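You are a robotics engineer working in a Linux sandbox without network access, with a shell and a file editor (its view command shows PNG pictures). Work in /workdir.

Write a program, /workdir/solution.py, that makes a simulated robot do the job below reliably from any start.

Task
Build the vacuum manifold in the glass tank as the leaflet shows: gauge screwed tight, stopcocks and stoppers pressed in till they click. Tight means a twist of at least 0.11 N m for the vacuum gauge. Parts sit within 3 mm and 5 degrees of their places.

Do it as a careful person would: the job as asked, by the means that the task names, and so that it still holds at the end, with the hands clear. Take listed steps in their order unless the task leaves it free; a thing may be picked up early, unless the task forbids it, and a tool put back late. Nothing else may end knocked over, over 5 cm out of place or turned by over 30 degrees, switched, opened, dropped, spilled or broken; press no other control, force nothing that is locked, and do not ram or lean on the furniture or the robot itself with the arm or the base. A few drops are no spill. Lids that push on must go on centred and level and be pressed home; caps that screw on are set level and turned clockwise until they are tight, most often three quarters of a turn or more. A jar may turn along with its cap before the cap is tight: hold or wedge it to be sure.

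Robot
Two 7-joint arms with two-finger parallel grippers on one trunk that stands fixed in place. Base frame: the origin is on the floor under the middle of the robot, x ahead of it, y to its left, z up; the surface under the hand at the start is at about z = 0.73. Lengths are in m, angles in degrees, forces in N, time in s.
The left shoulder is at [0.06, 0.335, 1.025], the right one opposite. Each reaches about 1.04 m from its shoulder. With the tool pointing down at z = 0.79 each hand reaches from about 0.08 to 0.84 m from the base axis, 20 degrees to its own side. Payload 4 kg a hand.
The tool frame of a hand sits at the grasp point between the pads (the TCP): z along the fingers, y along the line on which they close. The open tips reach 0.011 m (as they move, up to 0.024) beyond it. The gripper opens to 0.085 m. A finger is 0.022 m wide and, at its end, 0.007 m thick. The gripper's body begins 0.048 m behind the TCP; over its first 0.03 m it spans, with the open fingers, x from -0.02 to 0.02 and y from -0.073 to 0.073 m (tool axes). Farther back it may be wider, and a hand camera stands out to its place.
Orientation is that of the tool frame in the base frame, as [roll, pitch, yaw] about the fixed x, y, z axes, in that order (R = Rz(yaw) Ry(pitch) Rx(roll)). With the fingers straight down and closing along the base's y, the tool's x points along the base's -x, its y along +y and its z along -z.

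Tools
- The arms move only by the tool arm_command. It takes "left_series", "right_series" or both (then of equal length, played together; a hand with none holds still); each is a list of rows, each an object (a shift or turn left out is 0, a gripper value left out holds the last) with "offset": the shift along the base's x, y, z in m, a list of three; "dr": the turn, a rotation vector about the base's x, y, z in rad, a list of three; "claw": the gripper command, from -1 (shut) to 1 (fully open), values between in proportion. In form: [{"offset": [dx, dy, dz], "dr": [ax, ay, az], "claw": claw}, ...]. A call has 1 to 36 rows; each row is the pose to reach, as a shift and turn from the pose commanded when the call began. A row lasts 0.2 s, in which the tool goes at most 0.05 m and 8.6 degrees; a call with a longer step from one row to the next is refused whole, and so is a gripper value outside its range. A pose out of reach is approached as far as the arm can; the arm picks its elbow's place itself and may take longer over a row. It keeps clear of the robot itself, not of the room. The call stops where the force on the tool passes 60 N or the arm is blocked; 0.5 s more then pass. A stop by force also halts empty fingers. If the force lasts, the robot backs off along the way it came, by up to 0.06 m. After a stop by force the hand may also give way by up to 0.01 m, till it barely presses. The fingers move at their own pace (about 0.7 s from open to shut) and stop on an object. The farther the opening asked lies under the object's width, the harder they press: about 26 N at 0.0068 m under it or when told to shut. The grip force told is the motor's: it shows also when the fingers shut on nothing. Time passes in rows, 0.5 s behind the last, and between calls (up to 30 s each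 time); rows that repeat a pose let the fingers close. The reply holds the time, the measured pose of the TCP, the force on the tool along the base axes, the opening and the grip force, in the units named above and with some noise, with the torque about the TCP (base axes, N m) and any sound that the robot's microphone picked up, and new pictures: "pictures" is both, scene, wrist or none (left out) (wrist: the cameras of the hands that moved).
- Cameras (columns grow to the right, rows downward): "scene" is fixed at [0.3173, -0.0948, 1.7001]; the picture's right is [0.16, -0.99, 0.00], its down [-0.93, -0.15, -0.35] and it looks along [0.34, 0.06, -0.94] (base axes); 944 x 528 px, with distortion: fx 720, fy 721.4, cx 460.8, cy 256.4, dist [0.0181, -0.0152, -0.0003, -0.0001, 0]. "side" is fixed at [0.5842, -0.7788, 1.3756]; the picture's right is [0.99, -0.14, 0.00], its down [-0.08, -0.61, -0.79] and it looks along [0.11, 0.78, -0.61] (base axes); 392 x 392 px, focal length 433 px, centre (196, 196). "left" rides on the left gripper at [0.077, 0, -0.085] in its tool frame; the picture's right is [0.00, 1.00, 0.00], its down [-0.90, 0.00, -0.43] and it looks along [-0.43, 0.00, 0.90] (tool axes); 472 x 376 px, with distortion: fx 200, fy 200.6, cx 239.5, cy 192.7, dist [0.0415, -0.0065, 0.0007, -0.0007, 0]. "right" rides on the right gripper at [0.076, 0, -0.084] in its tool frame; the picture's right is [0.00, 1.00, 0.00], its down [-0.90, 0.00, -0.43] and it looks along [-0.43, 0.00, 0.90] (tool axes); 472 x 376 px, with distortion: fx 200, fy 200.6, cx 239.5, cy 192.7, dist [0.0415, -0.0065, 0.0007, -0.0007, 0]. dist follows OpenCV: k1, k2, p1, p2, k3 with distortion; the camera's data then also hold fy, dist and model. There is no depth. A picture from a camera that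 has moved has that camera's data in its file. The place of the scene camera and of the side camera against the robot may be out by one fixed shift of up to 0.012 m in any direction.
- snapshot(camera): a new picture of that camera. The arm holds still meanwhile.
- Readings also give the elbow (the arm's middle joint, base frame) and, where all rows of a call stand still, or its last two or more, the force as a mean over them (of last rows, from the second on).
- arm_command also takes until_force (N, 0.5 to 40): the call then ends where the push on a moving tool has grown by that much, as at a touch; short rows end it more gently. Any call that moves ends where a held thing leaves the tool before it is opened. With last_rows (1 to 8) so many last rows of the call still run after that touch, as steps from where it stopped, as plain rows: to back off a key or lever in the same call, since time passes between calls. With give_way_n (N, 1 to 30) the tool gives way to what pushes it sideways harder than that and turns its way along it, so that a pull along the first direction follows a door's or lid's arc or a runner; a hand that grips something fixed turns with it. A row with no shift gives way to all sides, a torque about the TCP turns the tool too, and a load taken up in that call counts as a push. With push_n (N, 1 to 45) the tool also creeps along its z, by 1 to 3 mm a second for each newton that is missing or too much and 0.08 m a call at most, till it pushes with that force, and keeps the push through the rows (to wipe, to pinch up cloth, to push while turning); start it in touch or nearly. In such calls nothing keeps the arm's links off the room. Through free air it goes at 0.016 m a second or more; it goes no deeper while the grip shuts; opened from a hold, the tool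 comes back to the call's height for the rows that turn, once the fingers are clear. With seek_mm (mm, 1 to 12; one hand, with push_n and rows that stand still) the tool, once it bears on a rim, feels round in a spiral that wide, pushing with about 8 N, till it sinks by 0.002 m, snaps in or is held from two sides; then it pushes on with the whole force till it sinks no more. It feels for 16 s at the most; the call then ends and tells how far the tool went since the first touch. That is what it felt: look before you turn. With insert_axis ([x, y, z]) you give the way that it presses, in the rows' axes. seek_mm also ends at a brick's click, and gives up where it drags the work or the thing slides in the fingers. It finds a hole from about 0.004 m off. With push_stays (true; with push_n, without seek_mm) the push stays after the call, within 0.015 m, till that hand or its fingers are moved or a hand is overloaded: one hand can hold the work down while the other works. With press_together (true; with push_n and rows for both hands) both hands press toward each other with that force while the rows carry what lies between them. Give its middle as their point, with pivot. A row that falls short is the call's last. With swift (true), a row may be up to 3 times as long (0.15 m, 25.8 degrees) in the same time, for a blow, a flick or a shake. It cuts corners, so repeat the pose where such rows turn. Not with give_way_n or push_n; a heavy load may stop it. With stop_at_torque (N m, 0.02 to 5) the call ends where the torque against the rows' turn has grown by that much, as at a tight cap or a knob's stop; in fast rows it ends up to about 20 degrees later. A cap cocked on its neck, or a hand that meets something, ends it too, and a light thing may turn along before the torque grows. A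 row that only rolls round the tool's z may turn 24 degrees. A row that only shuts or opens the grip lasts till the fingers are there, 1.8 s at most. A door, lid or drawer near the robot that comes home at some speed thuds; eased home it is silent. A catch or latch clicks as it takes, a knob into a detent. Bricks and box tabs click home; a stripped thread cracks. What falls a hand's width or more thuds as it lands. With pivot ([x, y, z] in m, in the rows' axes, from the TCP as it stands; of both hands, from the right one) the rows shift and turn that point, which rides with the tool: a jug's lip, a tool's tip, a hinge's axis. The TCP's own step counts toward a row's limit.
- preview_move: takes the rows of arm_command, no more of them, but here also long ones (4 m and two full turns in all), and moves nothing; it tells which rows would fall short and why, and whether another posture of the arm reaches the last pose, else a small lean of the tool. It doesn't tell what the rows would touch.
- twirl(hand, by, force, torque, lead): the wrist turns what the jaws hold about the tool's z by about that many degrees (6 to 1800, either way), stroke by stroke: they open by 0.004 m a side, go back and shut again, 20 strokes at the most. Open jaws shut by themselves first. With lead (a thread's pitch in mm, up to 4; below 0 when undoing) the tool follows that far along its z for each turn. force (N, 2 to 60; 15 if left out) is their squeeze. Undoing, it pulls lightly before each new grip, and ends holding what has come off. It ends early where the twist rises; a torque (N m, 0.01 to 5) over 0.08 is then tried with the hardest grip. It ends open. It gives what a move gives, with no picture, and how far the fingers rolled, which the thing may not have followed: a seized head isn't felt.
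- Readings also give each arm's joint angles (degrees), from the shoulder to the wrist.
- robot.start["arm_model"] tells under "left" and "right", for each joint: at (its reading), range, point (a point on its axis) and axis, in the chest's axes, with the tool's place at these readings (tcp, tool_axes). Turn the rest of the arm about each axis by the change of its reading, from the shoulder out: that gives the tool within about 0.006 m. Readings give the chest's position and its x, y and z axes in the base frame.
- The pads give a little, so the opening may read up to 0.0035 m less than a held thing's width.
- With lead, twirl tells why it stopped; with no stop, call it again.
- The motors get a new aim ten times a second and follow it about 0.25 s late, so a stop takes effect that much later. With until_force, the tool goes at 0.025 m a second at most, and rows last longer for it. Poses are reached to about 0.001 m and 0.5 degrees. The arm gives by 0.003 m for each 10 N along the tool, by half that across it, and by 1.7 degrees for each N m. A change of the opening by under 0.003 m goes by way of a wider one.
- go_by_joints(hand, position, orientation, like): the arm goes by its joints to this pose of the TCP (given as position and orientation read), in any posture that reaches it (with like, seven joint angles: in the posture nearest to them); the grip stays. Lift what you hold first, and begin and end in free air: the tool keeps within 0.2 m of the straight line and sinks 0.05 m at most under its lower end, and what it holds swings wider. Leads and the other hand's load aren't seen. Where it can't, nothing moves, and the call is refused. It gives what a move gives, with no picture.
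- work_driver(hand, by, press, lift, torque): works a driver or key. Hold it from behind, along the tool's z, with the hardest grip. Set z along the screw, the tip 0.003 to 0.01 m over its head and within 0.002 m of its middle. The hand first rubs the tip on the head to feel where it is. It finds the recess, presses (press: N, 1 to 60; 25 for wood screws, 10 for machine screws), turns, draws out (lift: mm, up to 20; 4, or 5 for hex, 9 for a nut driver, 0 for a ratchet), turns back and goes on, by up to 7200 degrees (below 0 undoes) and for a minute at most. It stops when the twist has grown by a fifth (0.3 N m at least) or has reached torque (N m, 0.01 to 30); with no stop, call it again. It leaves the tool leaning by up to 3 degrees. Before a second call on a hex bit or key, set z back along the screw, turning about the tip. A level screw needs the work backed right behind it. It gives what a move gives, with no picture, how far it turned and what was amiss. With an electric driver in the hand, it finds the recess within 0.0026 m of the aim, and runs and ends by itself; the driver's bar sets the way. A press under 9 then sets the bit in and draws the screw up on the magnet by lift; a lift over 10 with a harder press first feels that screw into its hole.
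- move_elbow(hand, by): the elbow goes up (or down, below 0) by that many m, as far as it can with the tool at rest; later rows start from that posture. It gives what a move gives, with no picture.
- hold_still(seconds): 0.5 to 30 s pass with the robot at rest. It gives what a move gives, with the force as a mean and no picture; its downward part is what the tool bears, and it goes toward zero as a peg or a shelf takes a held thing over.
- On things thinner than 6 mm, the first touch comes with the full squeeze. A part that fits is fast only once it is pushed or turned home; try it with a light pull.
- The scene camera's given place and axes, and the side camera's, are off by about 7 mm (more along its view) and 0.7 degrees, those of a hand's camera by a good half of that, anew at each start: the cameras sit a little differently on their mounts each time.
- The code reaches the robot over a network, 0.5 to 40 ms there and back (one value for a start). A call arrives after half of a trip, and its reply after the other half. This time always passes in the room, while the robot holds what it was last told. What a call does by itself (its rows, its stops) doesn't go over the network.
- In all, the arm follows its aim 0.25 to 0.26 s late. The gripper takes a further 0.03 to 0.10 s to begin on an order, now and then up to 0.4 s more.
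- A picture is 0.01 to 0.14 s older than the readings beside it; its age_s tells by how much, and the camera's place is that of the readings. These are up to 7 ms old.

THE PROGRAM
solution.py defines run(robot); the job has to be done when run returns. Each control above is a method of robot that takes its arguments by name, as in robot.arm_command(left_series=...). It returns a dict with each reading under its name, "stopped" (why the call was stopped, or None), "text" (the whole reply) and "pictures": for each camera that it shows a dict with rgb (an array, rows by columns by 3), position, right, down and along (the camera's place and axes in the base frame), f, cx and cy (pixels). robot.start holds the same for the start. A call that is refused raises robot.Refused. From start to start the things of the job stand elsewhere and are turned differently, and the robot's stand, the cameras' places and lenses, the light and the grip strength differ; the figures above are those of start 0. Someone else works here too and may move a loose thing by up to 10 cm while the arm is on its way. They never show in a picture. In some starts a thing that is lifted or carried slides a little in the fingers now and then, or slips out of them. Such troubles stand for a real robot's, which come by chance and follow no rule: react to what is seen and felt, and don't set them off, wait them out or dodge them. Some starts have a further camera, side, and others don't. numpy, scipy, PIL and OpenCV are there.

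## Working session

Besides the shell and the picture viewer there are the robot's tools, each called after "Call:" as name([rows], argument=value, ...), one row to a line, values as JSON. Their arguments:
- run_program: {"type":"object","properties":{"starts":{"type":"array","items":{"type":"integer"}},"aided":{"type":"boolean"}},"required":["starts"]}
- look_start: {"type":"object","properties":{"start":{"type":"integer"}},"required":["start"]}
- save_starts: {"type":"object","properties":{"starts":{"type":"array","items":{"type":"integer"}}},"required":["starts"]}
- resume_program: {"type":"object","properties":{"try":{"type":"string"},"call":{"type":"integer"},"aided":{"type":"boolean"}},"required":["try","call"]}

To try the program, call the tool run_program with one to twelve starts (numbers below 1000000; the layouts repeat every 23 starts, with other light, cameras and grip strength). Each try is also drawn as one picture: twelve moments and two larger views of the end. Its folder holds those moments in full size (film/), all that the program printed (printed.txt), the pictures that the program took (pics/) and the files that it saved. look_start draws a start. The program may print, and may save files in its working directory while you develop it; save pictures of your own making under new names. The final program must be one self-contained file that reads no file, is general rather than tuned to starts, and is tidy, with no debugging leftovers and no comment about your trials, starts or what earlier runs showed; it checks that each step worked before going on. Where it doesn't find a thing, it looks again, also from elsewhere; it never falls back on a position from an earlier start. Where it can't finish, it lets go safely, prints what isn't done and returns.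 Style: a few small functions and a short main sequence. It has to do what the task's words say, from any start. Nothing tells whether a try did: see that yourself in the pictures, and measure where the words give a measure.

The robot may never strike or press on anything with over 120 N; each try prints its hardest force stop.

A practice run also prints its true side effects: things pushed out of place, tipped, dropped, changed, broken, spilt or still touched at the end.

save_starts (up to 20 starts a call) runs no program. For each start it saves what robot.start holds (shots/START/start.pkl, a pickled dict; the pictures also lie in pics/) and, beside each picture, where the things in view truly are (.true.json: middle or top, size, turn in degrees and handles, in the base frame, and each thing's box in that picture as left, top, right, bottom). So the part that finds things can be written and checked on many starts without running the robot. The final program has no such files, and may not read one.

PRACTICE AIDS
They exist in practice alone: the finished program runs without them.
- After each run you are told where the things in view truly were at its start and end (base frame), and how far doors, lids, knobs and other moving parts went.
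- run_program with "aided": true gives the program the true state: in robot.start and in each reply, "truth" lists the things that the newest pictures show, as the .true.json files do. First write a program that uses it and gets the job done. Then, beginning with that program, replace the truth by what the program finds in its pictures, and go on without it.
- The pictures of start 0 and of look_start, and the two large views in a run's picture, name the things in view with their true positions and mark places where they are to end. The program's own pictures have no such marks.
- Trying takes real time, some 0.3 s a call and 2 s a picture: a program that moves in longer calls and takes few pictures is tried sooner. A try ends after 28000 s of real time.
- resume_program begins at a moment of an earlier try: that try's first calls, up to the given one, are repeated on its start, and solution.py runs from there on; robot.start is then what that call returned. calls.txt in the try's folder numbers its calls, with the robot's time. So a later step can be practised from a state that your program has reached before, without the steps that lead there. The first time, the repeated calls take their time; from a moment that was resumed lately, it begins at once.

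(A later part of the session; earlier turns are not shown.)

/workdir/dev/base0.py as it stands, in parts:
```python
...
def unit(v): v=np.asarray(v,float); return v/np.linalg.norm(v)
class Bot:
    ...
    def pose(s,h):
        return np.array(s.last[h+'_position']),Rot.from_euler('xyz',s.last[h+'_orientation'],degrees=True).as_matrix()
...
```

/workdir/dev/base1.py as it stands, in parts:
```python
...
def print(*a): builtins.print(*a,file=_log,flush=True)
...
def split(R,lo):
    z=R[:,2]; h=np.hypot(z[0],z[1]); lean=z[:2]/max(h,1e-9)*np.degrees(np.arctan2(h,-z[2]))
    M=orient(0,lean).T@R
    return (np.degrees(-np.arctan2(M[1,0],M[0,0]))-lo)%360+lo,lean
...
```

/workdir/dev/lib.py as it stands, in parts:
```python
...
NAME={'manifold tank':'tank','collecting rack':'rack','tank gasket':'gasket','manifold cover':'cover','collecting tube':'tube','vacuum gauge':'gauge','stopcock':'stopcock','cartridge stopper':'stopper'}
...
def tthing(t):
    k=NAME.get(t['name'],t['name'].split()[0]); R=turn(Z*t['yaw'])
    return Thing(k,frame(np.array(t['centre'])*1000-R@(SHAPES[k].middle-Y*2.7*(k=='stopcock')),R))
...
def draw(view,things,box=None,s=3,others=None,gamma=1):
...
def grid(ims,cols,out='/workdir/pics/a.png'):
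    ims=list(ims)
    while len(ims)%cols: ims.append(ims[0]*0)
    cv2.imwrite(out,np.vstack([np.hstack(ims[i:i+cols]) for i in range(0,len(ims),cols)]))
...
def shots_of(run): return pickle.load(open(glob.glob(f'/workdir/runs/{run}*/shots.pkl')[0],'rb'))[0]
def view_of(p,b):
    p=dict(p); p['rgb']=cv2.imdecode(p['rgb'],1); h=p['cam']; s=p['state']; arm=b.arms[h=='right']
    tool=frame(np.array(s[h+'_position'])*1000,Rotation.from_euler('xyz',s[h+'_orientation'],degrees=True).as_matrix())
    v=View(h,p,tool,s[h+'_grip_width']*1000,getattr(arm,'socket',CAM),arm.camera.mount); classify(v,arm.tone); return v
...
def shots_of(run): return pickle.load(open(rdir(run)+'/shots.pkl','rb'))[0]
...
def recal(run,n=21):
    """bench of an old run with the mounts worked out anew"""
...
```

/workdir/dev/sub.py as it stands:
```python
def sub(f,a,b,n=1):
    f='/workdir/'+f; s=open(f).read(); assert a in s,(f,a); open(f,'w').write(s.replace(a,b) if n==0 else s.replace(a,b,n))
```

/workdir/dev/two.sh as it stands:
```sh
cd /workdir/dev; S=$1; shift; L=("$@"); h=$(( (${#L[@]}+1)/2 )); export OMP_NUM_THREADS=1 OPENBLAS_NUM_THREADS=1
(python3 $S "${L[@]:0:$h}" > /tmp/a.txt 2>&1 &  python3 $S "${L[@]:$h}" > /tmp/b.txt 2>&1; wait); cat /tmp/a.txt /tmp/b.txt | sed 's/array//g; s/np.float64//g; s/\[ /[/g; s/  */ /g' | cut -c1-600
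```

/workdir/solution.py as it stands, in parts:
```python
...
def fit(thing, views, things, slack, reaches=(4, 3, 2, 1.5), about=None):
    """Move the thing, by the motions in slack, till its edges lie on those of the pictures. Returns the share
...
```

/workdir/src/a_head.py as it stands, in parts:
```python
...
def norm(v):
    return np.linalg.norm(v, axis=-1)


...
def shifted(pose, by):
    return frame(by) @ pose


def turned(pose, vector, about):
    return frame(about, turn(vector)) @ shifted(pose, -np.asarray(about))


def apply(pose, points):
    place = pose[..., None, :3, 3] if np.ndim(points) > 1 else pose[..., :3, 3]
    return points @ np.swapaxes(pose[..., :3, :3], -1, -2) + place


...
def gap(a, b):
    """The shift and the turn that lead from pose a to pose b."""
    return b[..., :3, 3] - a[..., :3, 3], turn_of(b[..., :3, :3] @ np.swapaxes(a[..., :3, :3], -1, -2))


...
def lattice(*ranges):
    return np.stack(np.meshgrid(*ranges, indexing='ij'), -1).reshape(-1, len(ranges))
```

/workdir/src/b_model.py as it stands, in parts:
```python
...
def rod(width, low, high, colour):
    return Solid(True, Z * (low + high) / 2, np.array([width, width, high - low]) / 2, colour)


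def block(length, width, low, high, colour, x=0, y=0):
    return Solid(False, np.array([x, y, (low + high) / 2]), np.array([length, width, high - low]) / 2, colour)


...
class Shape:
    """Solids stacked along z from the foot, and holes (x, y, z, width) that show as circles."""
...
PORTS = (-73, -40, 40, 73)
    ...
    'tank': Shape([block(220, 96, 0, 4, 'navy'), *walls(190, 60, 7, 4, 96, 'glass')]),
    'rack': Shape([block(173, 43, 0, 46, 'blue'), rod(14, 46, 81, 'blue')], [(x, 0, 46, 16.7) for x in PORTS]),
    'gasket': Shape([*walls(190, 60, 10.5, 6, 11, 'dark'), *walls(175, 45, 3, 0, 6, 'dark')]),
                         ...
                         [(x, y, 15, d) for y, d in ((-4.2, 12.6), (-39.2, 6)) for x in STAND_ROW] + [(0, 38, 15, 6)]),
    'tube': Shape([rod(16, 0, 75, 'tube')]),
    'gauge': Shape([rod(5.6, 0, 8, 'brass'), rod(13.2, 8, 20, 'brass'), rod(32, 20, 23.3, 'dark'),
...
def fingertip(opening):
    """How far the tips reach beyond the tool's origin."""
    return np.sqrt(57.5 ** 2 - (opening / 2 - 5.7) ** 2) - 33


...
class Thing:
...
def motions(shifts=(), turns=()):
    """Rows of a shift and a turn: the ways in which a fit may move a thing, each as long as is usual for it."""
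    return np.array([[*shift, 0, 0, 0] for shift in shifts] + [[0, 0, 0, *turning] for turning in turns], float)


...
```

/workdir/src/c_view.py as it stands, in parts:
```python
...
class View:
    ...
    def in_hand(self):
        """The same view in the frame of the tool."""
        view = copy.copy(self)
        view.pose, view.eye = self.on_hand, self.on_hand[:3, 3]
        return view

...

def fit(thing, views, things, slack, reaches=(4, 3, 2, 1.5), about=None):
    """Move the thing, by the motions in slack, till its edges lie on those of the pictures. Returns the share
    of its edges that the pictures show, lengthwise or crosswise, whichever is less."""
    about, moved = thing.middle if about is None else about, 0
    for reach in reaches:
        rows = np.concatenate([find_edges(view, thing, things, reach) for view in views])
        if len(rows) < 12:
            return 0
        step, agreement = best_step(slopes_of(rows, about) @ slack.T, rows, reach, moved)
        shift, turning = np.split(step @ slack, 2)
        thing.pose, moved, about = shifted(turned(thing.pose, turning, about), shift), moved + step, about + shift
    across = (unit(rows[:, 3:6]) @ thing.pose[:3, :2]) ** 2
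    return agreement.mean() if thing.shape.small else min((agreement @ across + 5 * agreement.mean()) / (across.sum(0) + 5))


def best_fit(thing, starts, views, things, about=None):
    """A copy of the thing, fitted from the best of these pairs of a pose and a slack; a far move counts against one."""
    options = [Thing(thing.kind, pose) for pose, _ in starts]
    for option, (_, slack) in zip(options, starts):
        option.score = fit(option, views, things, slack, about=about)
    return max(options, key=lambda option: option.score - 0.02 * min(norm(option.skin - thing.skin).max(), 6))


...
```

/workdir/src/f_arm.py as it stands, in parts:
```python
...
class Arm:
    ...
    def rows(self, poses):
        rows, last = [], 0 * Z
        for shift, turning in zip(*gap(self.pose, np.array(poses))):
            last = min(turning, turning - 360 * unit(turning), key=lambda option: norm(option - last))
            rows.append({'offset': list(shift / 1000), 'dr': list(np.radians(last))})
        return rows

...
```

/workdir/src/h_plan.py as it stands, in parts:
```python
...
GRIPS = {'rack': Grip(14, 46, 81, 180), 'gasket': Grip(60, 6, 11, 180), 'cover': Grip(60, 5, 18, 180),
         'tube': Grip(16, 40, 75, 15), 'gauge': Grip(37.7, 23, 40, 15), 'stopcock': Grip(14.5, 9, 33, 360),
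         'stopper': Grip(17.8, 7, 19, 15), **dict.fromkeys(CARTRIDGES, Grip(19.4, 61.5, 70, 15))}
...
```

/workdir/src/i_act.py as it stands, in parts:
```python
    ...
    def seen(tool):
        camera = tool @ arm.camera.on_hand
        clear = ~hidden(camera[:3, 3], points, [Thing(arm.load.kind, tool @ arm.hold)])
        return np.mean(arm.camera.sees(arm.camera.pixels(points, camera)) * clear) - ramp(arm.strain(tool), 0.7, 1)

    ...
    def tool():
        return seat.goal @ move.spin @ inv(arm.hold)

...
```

```bash
cd /workdir/dev; cat > t46.py <<'E'
from lib import *
def loads(run,b,S):
    for i,p in enumerate(S):
        h=p['cam']; s=p['state']; op=s[h+'_grip_width']*1000; tcp=np.array(s[h+'_position'])*1000
        for t in s.get('truth',[]):
            k=NAME.get(t['name'],t['name'].split()[0])
            if k in GRIPS and abs(op-GRIPS[k].width)<1.2 and norm(np.array(t['centre'])*1000-tcp)<65 and t['tilt']==0 and norm((np.array(t['centre'])*1000-tcp)[:2])<(30 if k in('gasket','cover') else 14):
                yield i,view_of(p,b),tthing(t),op
if __name__=='__main__':
  for run in sys.argv[1:]:
    run,_,src=run.partition(':'); b,S,V,first=recal(src or run); S=shots_of(run)
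    for i,v,t,op in loads(run,b,S):
        hold=inv(v.tool)@t.pose; hold=shifted(hold,-Y*apply(hold,Z*GRIPS[t.kind].high)[1]); held=Thing(t.kind,hold)
        pads,up,long=Z*(fingertip(op)-6),v.tool[2,:3],not held.shape.small
        tight=motions([X*(0.3+long),Y*0.15,up*0.3],[Y,hold[:3,2]*0.2*long]); seen=Thing(t.kind,hold); sc=fit(seen,[v.in_hand()],[],tight,about=pads)
        print(run[-3:],i,t.kind,f'{sc:.2f}','foot',gap(hold,seen.pose)[0].round(1),'mid',(seen.middle-held.middle).round(1),gap(hold,seen.pose)[1].round(1),'ax',hold[:3,0].round(1) if long else '')
E
bash two.sh t46.py 032_start1 032_start9 032_start3 024 030:024 | sort -k3,3 -s | cut -c1-100
```

```text
rt9 40 gasket 0.79 foot [-0.1 0.1 0.1] mid [-0.1 0.1 0.1] [0. -0.2 -0.2] ax [1. 0. 0.]
rt3 54 gasket 0.81 foot [0.2 0.2 -0.1] mid [0.3 0.2 -0.1] [0. -0.3 0.1] ax [1. 0. -0.]
030 25 purple 0.57 foot [-0. -0. 0.1] mid [0.2 -0. 0.2] [0. -0.3 0. ] ax 
rt1 21 rack 0.66 foot [-0.8 0.1 0.3] mid [0.1 0.1 0.3] [-0. -1.2 0. ] ax [-0. 1. 0.]
rt9 22 rack 0.72 foot [-0.8 -0.1 -0. ] mid [-0.2 -0.1 0. ] [-0. -0.9 0.1] ax [0. 1. -0.]
rt3 23 rack 0.61 foot [-1. -0. 0.1] mid [0.4 -0. 0.1] [0. -2. 0.1] ax [-0. -1. 0.]
rt3 34 rack 0.71 foot [-0.2 0. 0.4] mid [0.4 0. 0.4] [0. -0.8 0.1] ax [-0. -1. 0.]
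024 22 rack 0.66 foot [-0.4 -0.2 0.1] mid [0.4 -0.2 0.1] [0. -1.2 -0. ] ax [0. -1. 0.]
030 9 stopcock 0.94 foot [0.1 -0. 0.1] mid [0.1 -0. 0.1] [0. 0. -0.] ax 
030 35 stopper 0.43 foot [-0.1 -0. -0. ] mid [-0.1 -0. -0. ] [-0. -0.1 0. ] ax 
030 46 stopper 0.56 foot [-0.1 0. -0. ] mid [-0.1 0. -0. ] [-0. -0.2 -0. ] ax 
rt1 101 tube 0.73 foot [-1.2 -0. -0. ] mid [-0.6 -0. -0. ] [0. -0.9 0. ] ax 
rt9 36 tube 0.63 foot [-1.1 -0. -0.1] mid [-0.5 -0. -0.1] [0. -0.9 0. ] ax 
rt9 37 tube 0.70 foot [-1.3 0. -0. ] mid [-0.5 0. -0. ] [0. -1.1 -0. ] ax 
rt3 38 tube 0.76 foot [-0.7 0.1 -0.1] mid [-0.4 0.1 -0.1] [0. -0.5 -0. ] ax 
rt3 39 tube 0.89 foot [-1.2 0.1 0.1] mid [-0.5 0.1 0.1] [0. -1. -0.] ax 
rt3 42 tube 0.86 foot [-0.4 -0. 0. ] mid [-0.1 -0. 0.1] [0. -0.4 0. ] ax 
rt3 43 tube 0.86 foot [-1. 0. -0.1] mid [-0.4 0. 0. ] [-0. -0.9 -0. ] ax 
rt3 46 tube 0.46 foot [-1.2 0. -0.1] mid [-0.5 0. -0.1] [0. -0.9 -0. ] ax 
rt3 47 tube 0.67 foot [-1.2 0. 0.1] mid [-0.4 0. 0.1] [-0. -1.2 -0. ] ax 
rt3 50 tube 0.66 foot [-0.7 0.1 -0.1] mid [-0.2 0.1 0. ] [0. -0.7 0. ] ax 
024 29 tube 0.63 foot [-0.9 0. -0.1] mid [-0.5 0. -0.1] [0. -0.5 -0. ] ax 
024 30 tube 0.67 foot [-0.5 -0. 0. ] mid [-0.3 -0. -0. ] [-0. -0.4 0. ] ax 
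024 34 tube 0.82 foot [-1.5 -0. 0.1] mid [-0.5 -0. 0.1] [0. -1.4 0. ] ax 
024 39 tube 0.81 foot [-1.1 -0. 0.1] mid [-0.4 -0. 0.1] [0. -1.1 -0. ] ax 
030 31 yellow 0.59 foot [-0.1 -0. -0. ] mid [0. -0. 0.] [-0. -0.2 0. ] ax 
```

```bash
cd /workdir/dev; cat > t47.py <<'E'
from t46 import *
ims=[]
for run,want in (('032_start3',(23,34,39,47)),('032_start9',(22,37))):
    b,S,V,first=recal(run)
    for i,v,t,op in loads(run,b,S):
        if i in want:
            hold=inv(v.tool)@t.pose; hold=shifted(hold,-Y*apply(hold,Z*GRIPS[t.kind].high)[1]); held=Thing(t.kind,hold)
            ims.append(draw(v.in_hand(),[held],(180,150,300,270),3.6,gamma=0.8))
grid(ims,3)
E
python3 t47.py
```

```text
(no output)
```

View /workdir/pics/a.png

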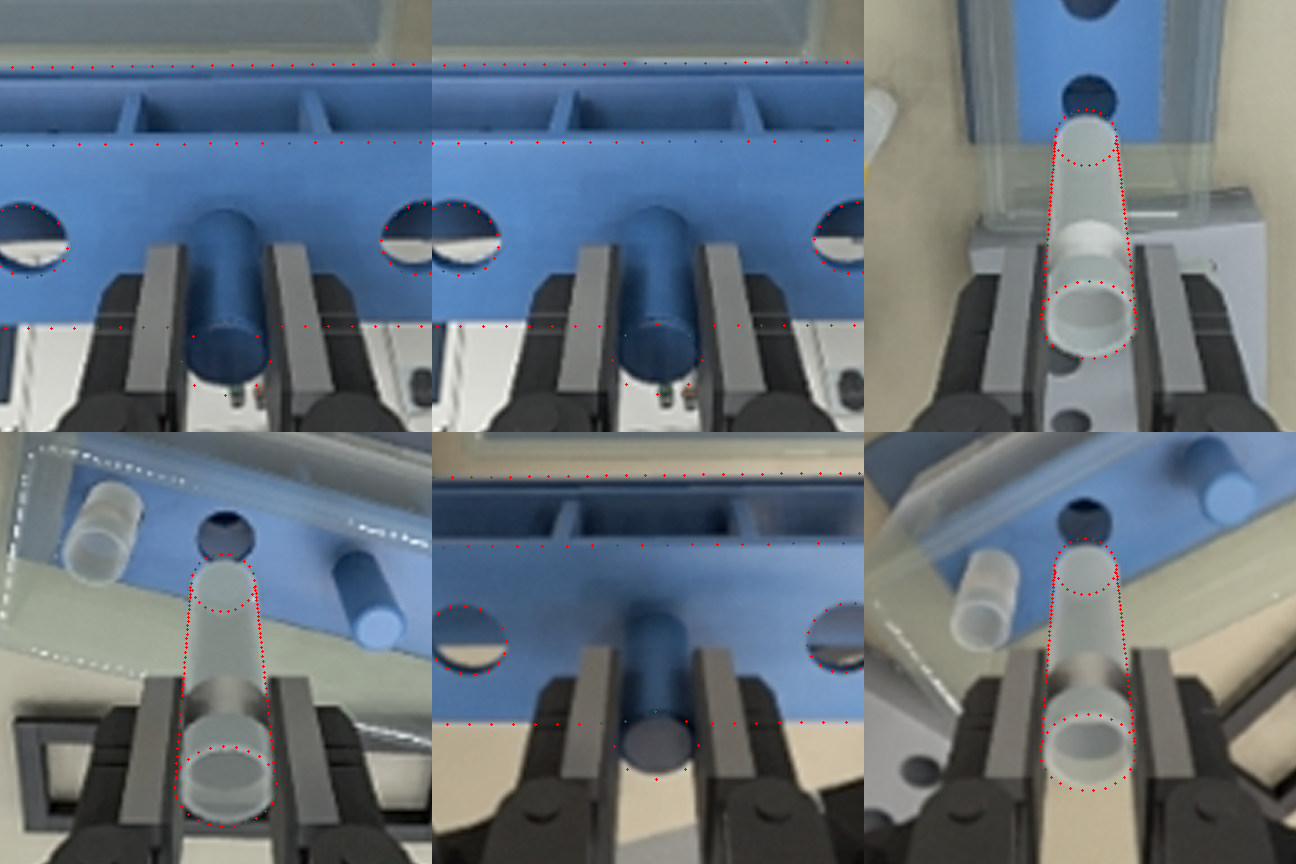

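```bash
cd /workdir; python3 - <<'E'
import sys; sys.path.insert(0,'dev')
from sub import sub
sub('src/b_model.py',"""Shape([block(173, 43, 0, 46, 'blue'), rod(14, 46, 81, 'blue')], [(x, 0, 46, 16.7) for x in PORTS])""",
"""Shape([block(173, 42.4, 0, 46, 'blue'), rod(14, 46, 79.5, 'blue')], [(x, 0, 46, 16.7) for x in PORTS])""")
sub('src/b_model.py',"""Shape([rod(16, 0, 75, 'tube')])""","""Shape([rod(14, 0, 2, 'glass'), rod(16, 2, 75, 'tube')])""")
sub('src/c_view.py','''def fit(thing, views, things, slack, reaches=(4, 3, 2, 1.5), about=None):
    """Move the thing, by the motions in slack, till its edges lie on those of the pictures. Returns the share
    of its edges that the pictures show, lengthwise or crosswise, whichever is less."""
    about, moved = thing.middle if about is None else about, 0''','''def fit(thing, views, things, slack, reaches=(4, 3, 2, 1.5), pads=None):
    """Move the thing, by the motions in slack, till its edges lie on those of the pictures. Returns the share
    of its edges that the pictures show: if it is large or held between pads, the lesser of two directions'."""
    about, moved = thing.middle if pads is None else pads, 0''')
sub('src/c_view.py','''    across = (unit(rows[:, 3:6]) @ thing.pose[:3, :2]) ** 2
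    return agreement.mean() if thing.shape.small else min((agreement @ across + 5 * agreement.mean()) / (across.sum(0) + 5))''',
'''    if thing.shape.small and pads is None:
        return agreement.mean()
    across = (unit(rows[:, 3:6]) @ (views[0] if thing.shape.small else thing).pose[:3, :2]) ** 2
    return min((agreement @ across + 5 * agreement.mean()) / (across.sum(0) + 5))''')
sub('src/c_view.py',"def best_fit(thing, starts, views, things, about=None):","def best_fit(thing, starts, views, things, pads=None):")
sub('src/c_view.py',"slack, about=about)","slack, pads=pads)")
E
cd dev; sed -i 's/about=pads/pads=pads/; s/<1.2 and/<2 and/' t46.py; cat > t48.py <<'E'
from t46 import *
for run in sys.argv[1:]:
    run,_,src=run.partition(':'); b,S,V,first=recal(src or run); S=shots_of(run)
    for i,v,t,op in loads(run,b,S):
        hold=inv(v.tool)@t.pose; hold=shifted(hold,-Y*apply(hold,Z*GRIPS[t.kind].high)[1]); held=Thing(t.kind,hold); views=[v.in_hand()]
        pads,up,long=Z*(fingertip(op)-6),v.tool[2,:3],not held.shape.small
        tight,loose=(motions([X*(0.3+long),Y*0.15,up*s],[Y,hold[:3,2]*0.2*long]) for s in (0.3,1.5))
        kept=best_fit(held,[(hold,tight)],views,[],pads); far=[]
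        for drop,tip,side in lattice((-8,-4,0,4,8,12),(0,-5,5,-10,10,-17,17,-25,25),(0,3,-3)):
            o=Thing(t.kind,shifted(turned(hold,Y*tip,pads),X*side-up*drop)); o.score=fit(o,views,[],loose,pads=pads); d=norm(o.skin-kept.skin).max()
            if d>3: far.append((o.score,d,gap(kept.pose,o.pose)))
        f=max(far,key=lambda x:x[0]); wr=[]
        for w in (shifted(hold,up*3),shifted(hold,up*6),shifted(hold,X*2.5),turned(hold,Y*6,pads)):
            o=best_fit(held,[(w,tight)],views,[],pads); wr.append(f'{o.score:.2f}/{norm(o.skin-kept.skin).max():.1f}')
        print(run[-3:],i,t.kind,f'{kept.score:.2f}','foot',gap(hold,kept.pose)[0][[0,2]].round(1),gap(hold,kept.pose)[1][1].round(1),f'rival {f[0]:.2f} d{f[1]:.0f}',f[2][0][[0,2]].round(0),f[2][1][1].round(0),'wrong',*wr)
E
bash two.sh t48.py 032_start1 032_start9 032_start3 024 030:024 | sort -k3,3 -s | cut -c1-130
```

```text
rt9 40 gasket 0.78 foot [-0.1 0.1] -0.2 rival 0.67 d4 [-0. -1.] -2.0 wrong 0.56/6.0 0.31/11.8 0.78/0.2 0.69/2.1
rt3 54 gasket 0.80 foot [0.2 -0.1] -0.4 rival 0.56 d3 [0. 1.] -1.0 wrong 0.45/2.9 0.19/6.2 0.80/0.0 0.71/1.0
030 25 purple 0.44 foot [-0. 0.1] -0.3 rival 0.64 d28 [-24. -13.] -25.0 wrong 0.14/3.3 0.26/6.2 0.11/2.7 0.33/6.8
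rt1 21 rack 0.60 foot [-0.3 0.4] -1.1 rival 0.51 d5 [-4. 2.] -3.0 wrong 0.25/3.8 0.19/7.4 0.61/0.2 0.30/5.1
rt9 22 rack 0.77 foot [-0.3 0.3] -0.7 rival 0.69 d3 [-3. 0.] -3.0 wrong 0.18/3.6 0.22/6.9 0.77/0.2 0.49/5.9
rt3 23 rack 0.64 foot [-0.5 0.4] -1.6 rival 0.68 d3 [-3. -0.] -4.0 wrong 0.20/4.5 0.25/7.0 0.64/1.7 0.42/5.5
rt3 34 rack 0.62 foot [-0.1 0.5] -1.2 rival 0.71 d4 [-3. 0.] -4.0 wrong 0.19/4.2 0.26/7.1 0.62/0.9 0.55/3.1
024 22 rack 0.62 foot [0.1 0.2] -1.0 rival 0.64 d4 [-3. 1.] -4.0 wrong 0.23/3.5 0.22/7.4 0.59/0.2 0.33/4.6
030 9 stopcock 0.89 foot [0.1 0.1] 0.0 rival 0.83 d5 [-3. 4.] 1.0 wrong 0.06/3.1 0.17/6.1 0.01/2.3 0.47/3.0
030 35 stopper 0.42 foot [-0.1 -0. ] -0.1 rival 0.77 d6 [-4. 5.] -4.0 wrong 0.12/2.9 0.06/6.0 0.07/2.5 0.47/1.7
030 46 stopper 0.53 foot [-0.1 -0. ] -0.2 rival 0.71 d6 [3. -5.] 0.0 wrong 0.21/2.9 0.07/6.0 0.33/2.5 0.49/1.8
rt1 101 tube 0.63 foot [-0.7 0. ] -0.5 rival 0.61 d4 [-1. 2.] -4.0 wrong 0.62/3.2 0.41/6.6 0.21/2.4 0.46/7.2
rt9 36 tube 0.66 foot [-0.6 -0. ] -0.6 rival 0.58 d6 [-2. 5.] 1.0 wrong 0.50/3.1 0.35/6.5 0.30/2.6 0.38/6.8
rt9 37 tube 0.67 foot [-0.7 0. ] -0.7 rival 0.65 d8 [-4. 7.] -3.0 wrong 0.54/3.2 0.33/6.5 0.28/2.5 0.34/7.3
rt3 38 tube 0.57 foot [-0.1 -0.1] 0.0 rival 0.72 d9 [-4. 8.] -3.0 wrong 0.50/3.2 0.41/6.4 0.41/2.4 0.55/7.1
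rt3 39 tube 0.81 foot [-0.6 0.1] -0.6 rival 0.70 d5 [-2. 4.] 1.0 wrong 0.51/3.3 0.42/6.6 0.54/2.3 0.53/7.5
rt3 42 tube 0.76 foot [0.1 0.1] -0.0 rival 0.74 d6 [-2. 5.] 1.0 wrong 0.51/3.2 0.34/6.4 0.60/2.3 0.49/7.3
rt3 43 tube 0.74 foot [-0.5 0. ] -0.5 rival 0.77 d6 [-2. 4.] 1.0 wrong 0.49/3.3 0.44/6.5 0.54/2.3 0.51/9.0
rt3 46 tube 0.40 foot [-0.6 -0. ] -0.5 rival 0.51 d13 [-5. 12.] -1.0 wrong 0.34/3.2 0.28/6.5 0.33/2.6 0.26/7.0
rt3 47 tube 0.62 foot [-0.5 0.1] -0.6 rival 0.63 d5 [-2. 4.] 1.0 wrong 0.48/3.4 0.32/6.6 0.28/2.5 0.38/6.6
rt3 50 tube 0.57 foot [-0.1 0. ] -0.2 rival 0.64 d8 [-3. 7.] 1.0 wrong 0.47/3.1 0.34/6.3 0.54/2.6 0.23/6.0
024 29 tube 0.48 foot [-0.2 -0.1] 0.0 rival 0.61 d9 [3. 9.] 1.0 wrong 0.35/3.1 0.29/6.0 0.31/2.7 0.45/6.8
024 30 tube 0.62 foot [0.2 -0. ] 0.2 rival 0.64 d10 [0. 10.] -1.0 wrong 0.47/3.2 0.38/6.5 0.33/2.6 0.19/6.5
024 34 tube 0.71 foot [-1. 0.1] -1.1 rival 0.64 d6 [-2. 4.] 1.0 wrong 0.52/3.5 0.46/6.7 0.31/2.3 0.37/6.5
024 39 tube 0.76 foot [-0.6 0.1] -0.7 rival 0.73 d8 [-3. 7.] -3.0 wrong 0.44/3.3 0.47/6.5 0.28/2.4 0.48/6.7
030 31 yellow 0.55 foot [-0.1 0. ] -0.2 rival 0.61 d4 [-1. -0.] -4.0 wrong 0.25/3.2 0.27/6.1 0.19/2.2 0.22/6.7
```

```bash
cd /workdir; sed -n 1,206p src/d_find.py; sed -n 40,78p src/e_room.py
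```

```text
# ---------------------------------------------------------------- finding things

HUES = {'orange': (5, 7, 0.7), 'yellow': (19, 8, 0.6), 'green': (112, 30, 0.3), 'purple': (-119, 25, 0.3),
        'red': (-24, 14, 0.35), 'blue': (180, 20, 0.55), 'brass': (13, 10, 0.55)}
CLASSES = ('dark', 'white', 'grey', 'navy', *HUES, 'table', 'tube')
CELL = 3


def tones(rgb):
    """Lightness, yellowness and greenness, on a log scale."""
    red, green, blue = np.moveaxis(np.log(rgb + 4), -1, 0)
    return np.stack([(red + green + blue) / 3, red - blue, green - (red + blue) / 2], -1)


def table_tone(samples, guess):
    for _ in range(3):
        alike = (np.abs(samples - guess) < [0.5, 0.07, 0.04]).all(-1)
        guess = np.median(samples[alike], 0) if alike.sum() > 200 else guess
    return guess


def usual_table_tone(views):
    """The table is the yellowest of the large surfaces in front of the robot."""
    ground = lattice(spread(400, 850, 6), spread(-300, 350, 6), [TABLE])
    samples = np.concatenate([tones(sample(v.smooth, v.pixels(ground)[v.sees(v.pixels(ground))])) for v in views])
    return table_tone(samples, np.median(samples[samples[:, 1] > np.percentile(samples[:, 1], 65)], 0))


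def classify(view, usual):
    """For each pixel, how well it suits each of CLASSES."""
    tone = tones(view.smooth)
    light, yellow, green = np.moveaxis(tone - np.float32(table_tone(tone[view.valid][::5], usual)), -1, 0)
    strength, hue = np.hypot(yellow + 0.13, green + 0.04), np.degrees(np.arctan2(green + 0.04, yellow + 0.13))
    plain = ramp(strength, 0.45, 0.3)
    layers = [plain * ramp(np.clip(-1.5 * yellow, 0, 0.3) - light, 0.42, 0.62),
              plain * ramp(light - yellow, 0.25, 0.42),
              plain * ramp(yellow, -0.06, -0.14) * ramp(np.abs(light), 0.5, 0.3),
              ramp(yellow, -0.14, -0.24) * ramp(light, -0.05, -0.2) * ramp(strength, 0.8, 0.6)]
    for middle, width, least in HUES.values():
        layers.append(ramp(strength, least * 0.6, least) * ramp(np.abs((hue - middle + 180) % 360 - 180), width * 1.5, width * 0.7))
    layers.append(ramp(np.abs(yellow - 0.03), 0.13, 0.08) * ramp(np.abs(green), 0.06, 0.04) * ramp(light, -0.7, -0.5))
    layers.append(np.maximum(layers[1], layers[2]))
    view.classes = np.uint8(np.stack(layers, -1) * 255)


def backdrop(view, things):
    """For each pixel, the height at which its ray meets one of the things (infinite on the hand), and its
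    classes of colour, of which those that this thing explains count for little."""
    rows, columns = view.valid.shape
    rays = view.rays(lattice(np.arange(0.5, rows, 2), np.arange(0.5, columns, 2))[:, ::-1])
    far, explained = np.full(len(rays), 1e4), np.zeros((len(rays), len(CLASSES)), np.uint8)
    for thing in things:
        near = np.flatnonzero(norm(np.cross(rays, thing.middle - view.eye)) < thing.shape.radius)
        for solid, hit in zip(thing.shape.opaque, thing.hits(view.eye, rays[near], thing.shape.opaque)):
            first = near[hit < far[near]]
            far[first] = hit[hit < far[near]]
            explained[first] = np.isin(CLASSES, (*CLASSES[:4], 'tube') if thing.kind == 'leaflet' else solid.colour)
        points = local(thing.pose, view.eye + rays[near] * far[near, None])
        for hole in thing.shape.holes:
            explained[near[norm(points - hole[:3]) < hole[3] / 2 + 1], CLASSES.index('dark')] = 1
    heights = np.float32(np.where(far < 1e4, view.eye[2] + rays[:, 2] * far, 0))
    heights, explained = (cv2.resize(cv2.dilate(a.reshape((rows + 1) // 2, (columns + 1) // 2, -1), np.ones((2, 2))),
                                     (columns, rows), interpolation=cv2.INTER_NEAREST) for a in (heights, explained))
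    return np.where(view.valid, heights, 1e4), np.minimum(view.classes, 255 - 165 * explained)


class Search:
    """Looks for things in a set of views, round the given points and among the things known (the leaflet first)."""

    def __init__(self, views, points, known):
        self.views, self.known = views, known
        xs, ys = (np.arange(low - 45, high + 45, CELL) for low, high in zip(points.min(0)[:2], points.max(0)))
        self.ground = lattice(xs, ys, [0]).reshape(len(xs), -1, 3)
        self.backdrops, self.levels = {view: backdrop(view, known) for view in views}, {}

    def likely(self, points):
        """Parts are seldom beside the table."""
        return 1 - 0.2 * ramp(np.abs(local(table_frame(self.known[0]), points)[..., 0]), TABLE_HALF + 5, TABLE_HALF + 30)

    def votes(self, z):
        """For each cell at this height, the share of the views that show each class there."""
        if z not in self.levels:
            total = count = 0
            for view, (heights, classes) in self.backdrops.items():
                pixels = np.float32(view.pixels(self.ground + Z * z))
                seen = cv2.remap(np.float32(heights < z + 1), pixels, None, cv2.INTER_NEAREST)
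                total, count = total + cv2.remap(classes, pixels, None, cv2.INTER_NEAREST) * seen[..., None], count + seen
            self.levels[z] = np.float16(total / 255 / np.maximum(count, min(2.5, len(self.views)))[..., None])
        return self.levels[z]

    def likeness(self, kind, poses, views):
        """For each pose: the share of the shape's surface that the views show in its colour, and that area."""
        shape, poses = SHAPES[kind], np.array(poses)
        points = np.einsum('mij,kj->mki', poses[:, :3, :3], shape.patches) + poses[:, None, :3, 3]
        normals = np.einsum('mij,kj->mki', poses[:, :3, :3], shape.patch_normals)
        colours = np.array([CLASSES.index(c) for c in shape.patch_colours])
        weights = np.where(np.isin(shape.patch_colours, ('white', 'grey', 'navy')), normals[..., 2] > 0.3, 1.0)
        weights *= np.where(shape.patch_colours == 'tube', 0.3, np.where(shape.patch_colours == 'red', 3, 1))
        good = area = 0
        for view in views:
            pixels = np.rint(np.clip(view.pixels(points), 0, np.array(view.valid.shape[::-1]) - 1)).astype(int)
            row, column = pixels[..., 1], pixels[..., 0]
            facing = shape.facing[np.argmax(local(poses, view.eye) @ DIRECTIONS.T, 1)] * weights
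            heights, classes = self.backdrops[view]
            facing *= heights[row, column] < points[..., 2] + 1
            good, area = good + np.sum(facing * classes[row, column, colours], 1) / 255, area + facing.sum(1)
        return good / (area + 1), area

    def judge(self, kind, pose, views, reaches):
        """The thing fitted to the views from this pose on, with a score from 0 to 1."""
        thing = Thing(kind, pose)
        edges = fit(thing, views, self.known, slack_of(thing), reaches)
        like = self.likeness(kind, [thing.pose], views)[0][0]
        thing.score = edges * ramp(like, 0.05, 0.55) * (1 - 0.1 * (tilt(pose) > 1)) * self.likely(thing.middle)
        return thing

    def large_candidates(self, kind):
        """Match the outline of the top face, at every turn, with the votes for its colour."""
        solid = SHAPES[kind].solids[0]
        top = solid.middle[2] + solid.half[2]
        votes = np.float32(self.votes(TABLE + top)[..., CLASSES.index(solid.colour)])
        span = np.arange(-44, 45) * CELL
        best, turns = np.full(votes.shape, -1.0), np.zeros(votes.shape)
        for angle in range(0, 180, 3):
            points = lattice(span, span, [top - 1]) @ turn(Z * angle)
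            away = np.min([distance_to(s, points) for s in SHAPES[kind].opaque], 0).reshape(len(span), -1)
            inside, around = away < 0, (away > 1) & (away < 12)
            match = cv2.filter2D(votes, -1, np.float32(inside / inside.sum() - around / around.sum()),
                                 borderType=cv2.BORDER_CONSTANT)
            turns[match > best], best = angle, np.maximum(best, match)
        for cell in summits(best, 15, 0.2, 3):
            place = self.ground[cell] + Z * TABLE
            views = nearest_views(self.views, place + Z * top, self.known, 8)
            for flip in (0, 180) if kind == 'parts stand' else (0,):
                if views:
                    yield self.judge(kind, frame(place, turn(Z * (turns[cell] + flip))), views, (8, 5, 3, 2, 1.5))

    def blobs(self, colour, width):
        heights = TABLE + np.arange(7, 140, 7)
        votes = np.float32([self.votes(z)[..., CLASSES.index(colour)] for z in heights])
        blur = np.array([0.5, width / CELL / 3.5, width / CELL / 3.5])
        contrast = ndimage.gaussian_filter(votes, blur) - 0.7 * ndimage.gaussian_filter(votes, blur * [1, 2.5, 2.5])
        cells = summits(contrast * self.likely(self.ground) ** 3, (5, 5, 5), 0.1, 60)
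        return [self.ground[cell[1:]] + Z * heights[cell[0]] for cell in cells]

    def guesses(self, kind):
        """Poses in which the part rests with one of its marks on a blob of that colour, blob by blob."""
        resting = np.array(resting_poses(kind))
        for colour, mark, width in MARKS[kind]:
            options = []
            for blob in self.blobs(colour, width):
                poses = shifted(resting, (blob - apply(resting, mark)) * [1, 1, 0] + Z * support(blob, self.known))
                options.append(poses[np.abs(apply(poses, mark)[:, 2] - blob[2]) < 14 + width / 4])
            yield from [poses for poses in options if len(poses)][:20]

    def small_candidates(self, kind):
        groups = [(stand.pose @ pose[None], 4 * (kind != 'tube')) for stand in self.known for pose in homes(stand, kind)]
        for poses, doubt in groups + [(poses, 6) for poses in self.guesses(kind)]:
            views = nearest_views(self.views, apply(poses[0], SHAPES[kind].middle * 1.5), self.known, 6)
            order = self.ranked(kind, poses, views) if views else poses[:0]
            for pose in [*order[tilt(order) < 1][:1], *order[tilt(order) > 1][:4]]:
                pose = self.ranked(kind, shifted(pose, lattice(*[spread(-doubt, doubt, 2)] * 2, [0])), views)[0]
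                pose = self.ranked(kind, pose @ spins(kind), views)[0]
                if self.likeness(kind, [pose], views)[0][0] > 0.4:
                    thing = self.judge(kind, pose, views, (3, 2, 1.5))
                    yield thing
                    if thing.score > 0.8:
                        break

    def ranked(self, kind, poses, views):
        share, area = self.likeness(kind, poses, views)
        return poses[np.argsort((0.4 - share) * area)]

    def find(self, wanted):
        """The best of the candidates for the wanted kinds (a list with repeats) that leave room for each other."""
        wanted, found = list(wanted), []
        candidates = [thing for kind in dict.fromkeys(wanted)
                      for thing in (self.small_candidates if SHAPES[kind].small else self.large_candidates)(kind)]
        for thing in sorted(candidates, key=lambda t: -t.score):
            if thing.score > 0.4 and thing.kind in wanted and not any(overlap(thing, t) for t in self.known + found):
                wanted.remove(thing.kind)
                follow_lever(thing, nearest_views(self.views, thing.middle, self.known, 4))
                found.append(thing)
        return found


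def face_front(tank, views):
    """Turn the tank's frame so that -y points to the side with the white lettering."""
    def lettering(side):
        strips = [apply(tank.pose, lattice(spread(-half, half, 2), side * spread(35, 43, 1), [4])) for half in (38, 100)]
        middle, whole = (np.array([tones(sample(v.smooth, v.pixels(strip)))[:, 0] for v in views]) for strip in strips)
        return np.median(middle.mean(1) - np.median(whole, 1))

    views = [view for view in views if view.sees(view.pixels(tank.skin)).mean() > 0.8] or views
    if lettering(1) > lettering(-1):
        tank.pose = tank.pose @ frame(axes=turn(Z * 180))


def summits(values, size, least, count):
    cells = np.argwhere((values == ndimage.maximum_filter(values, size)) & (values > least))
    return sorted(map(tuple, cells), key=lambda cell: -values[cell])[:count]



def lever_turn(stopcock, view):
def table_points(leaflet, step):
    """Points on the table and a little beyond it, but for those under the leaflet."""
    points = lattice(spread(-TABLE_HALF - 50, TABLE_HALF + 50, step), spread(-380, 190, step), [15])
    return apply(table_frame(leaflet), points[(points[:, 1] < -5) | (np.abs(points[:, 0]) > 225)])


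def surroundings(leaflet):
    """Heights for a Relief: the wall behind the table, and that with room for other people's things beside it."""
    cells = lattice(*map(np.arange, Relief.SIZE), [0]) * Relief.STEP + [*Relief.CORNER, 0]
    across, back, _ = local(table_frame(leaflet), cells).T
    out, wall = np.abs(across) - TABLE_HALF, TABLE + 2000 * (back > 205)
    beside = wall + 160 * ramp(out, 20, 60) + 180 * ramp(out, 110, 200) * (cells[:, 0] > 530)
    return wall.reshape(Relief.SIZE), beside.reshape(Relief.SIZE)


class Relief:
    """The height of what stands in each cell of the floor plan, grown sideways by each of MARGINS."""
    MARGINS, CROWDING = (0, 2, 4, 8, 14), np.array([NEVER, 6, 2.5, 1, 0.3, 0])
    STEP, CORNER, SIZE = 2, np.array([0, -800]), (620, 800)

    def __init__(self, things, floor=TABLE):
        heights, points = np.full(self.SIZE, floor, np.float32), np.concatenate([thing.skin for thing in things])
        np.maximum.at(heights.reshape(-1), self.cells(points), np.float32(points[:, 2]))
        discs = [np.uint8(norm(lattice(*[spread(-m, m, self.STEP)] * 2)) < m + 1).reshape(m + 1, -1) for m in self.MARGINS]
        self.layers = np.array([cv2.dilate(heights, disc).reshape(-1) for disc in discs])

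    def cells(self, points):
        row, column = (np.clip(np.int32((points[..., i] - self.CORNER[i]) / self.STEP + 0.5), 0, self.SIZE[i] - 1)
                       for i in (0, 1))
        return row * self.SIZE[1] + column

    def depth(self, points, margin=14):
        """How far the points would have to rise to pass over everything with this margin."""
        return np.max(self.layers[self.MARGINS.index(margin)][self.cells(points)] - points[..., 2], -1)

    def crowding(self, points):
        """What speaks against lowering the points to where they are: the more, the closer they pass to things."""
        cells, heights = self.cells(points), np.float32(points[..., 2])
        return self.CROWDING[sum(np.max(layer[cells] - heights, -1) < -1.5 for layer in self.layers)]
```

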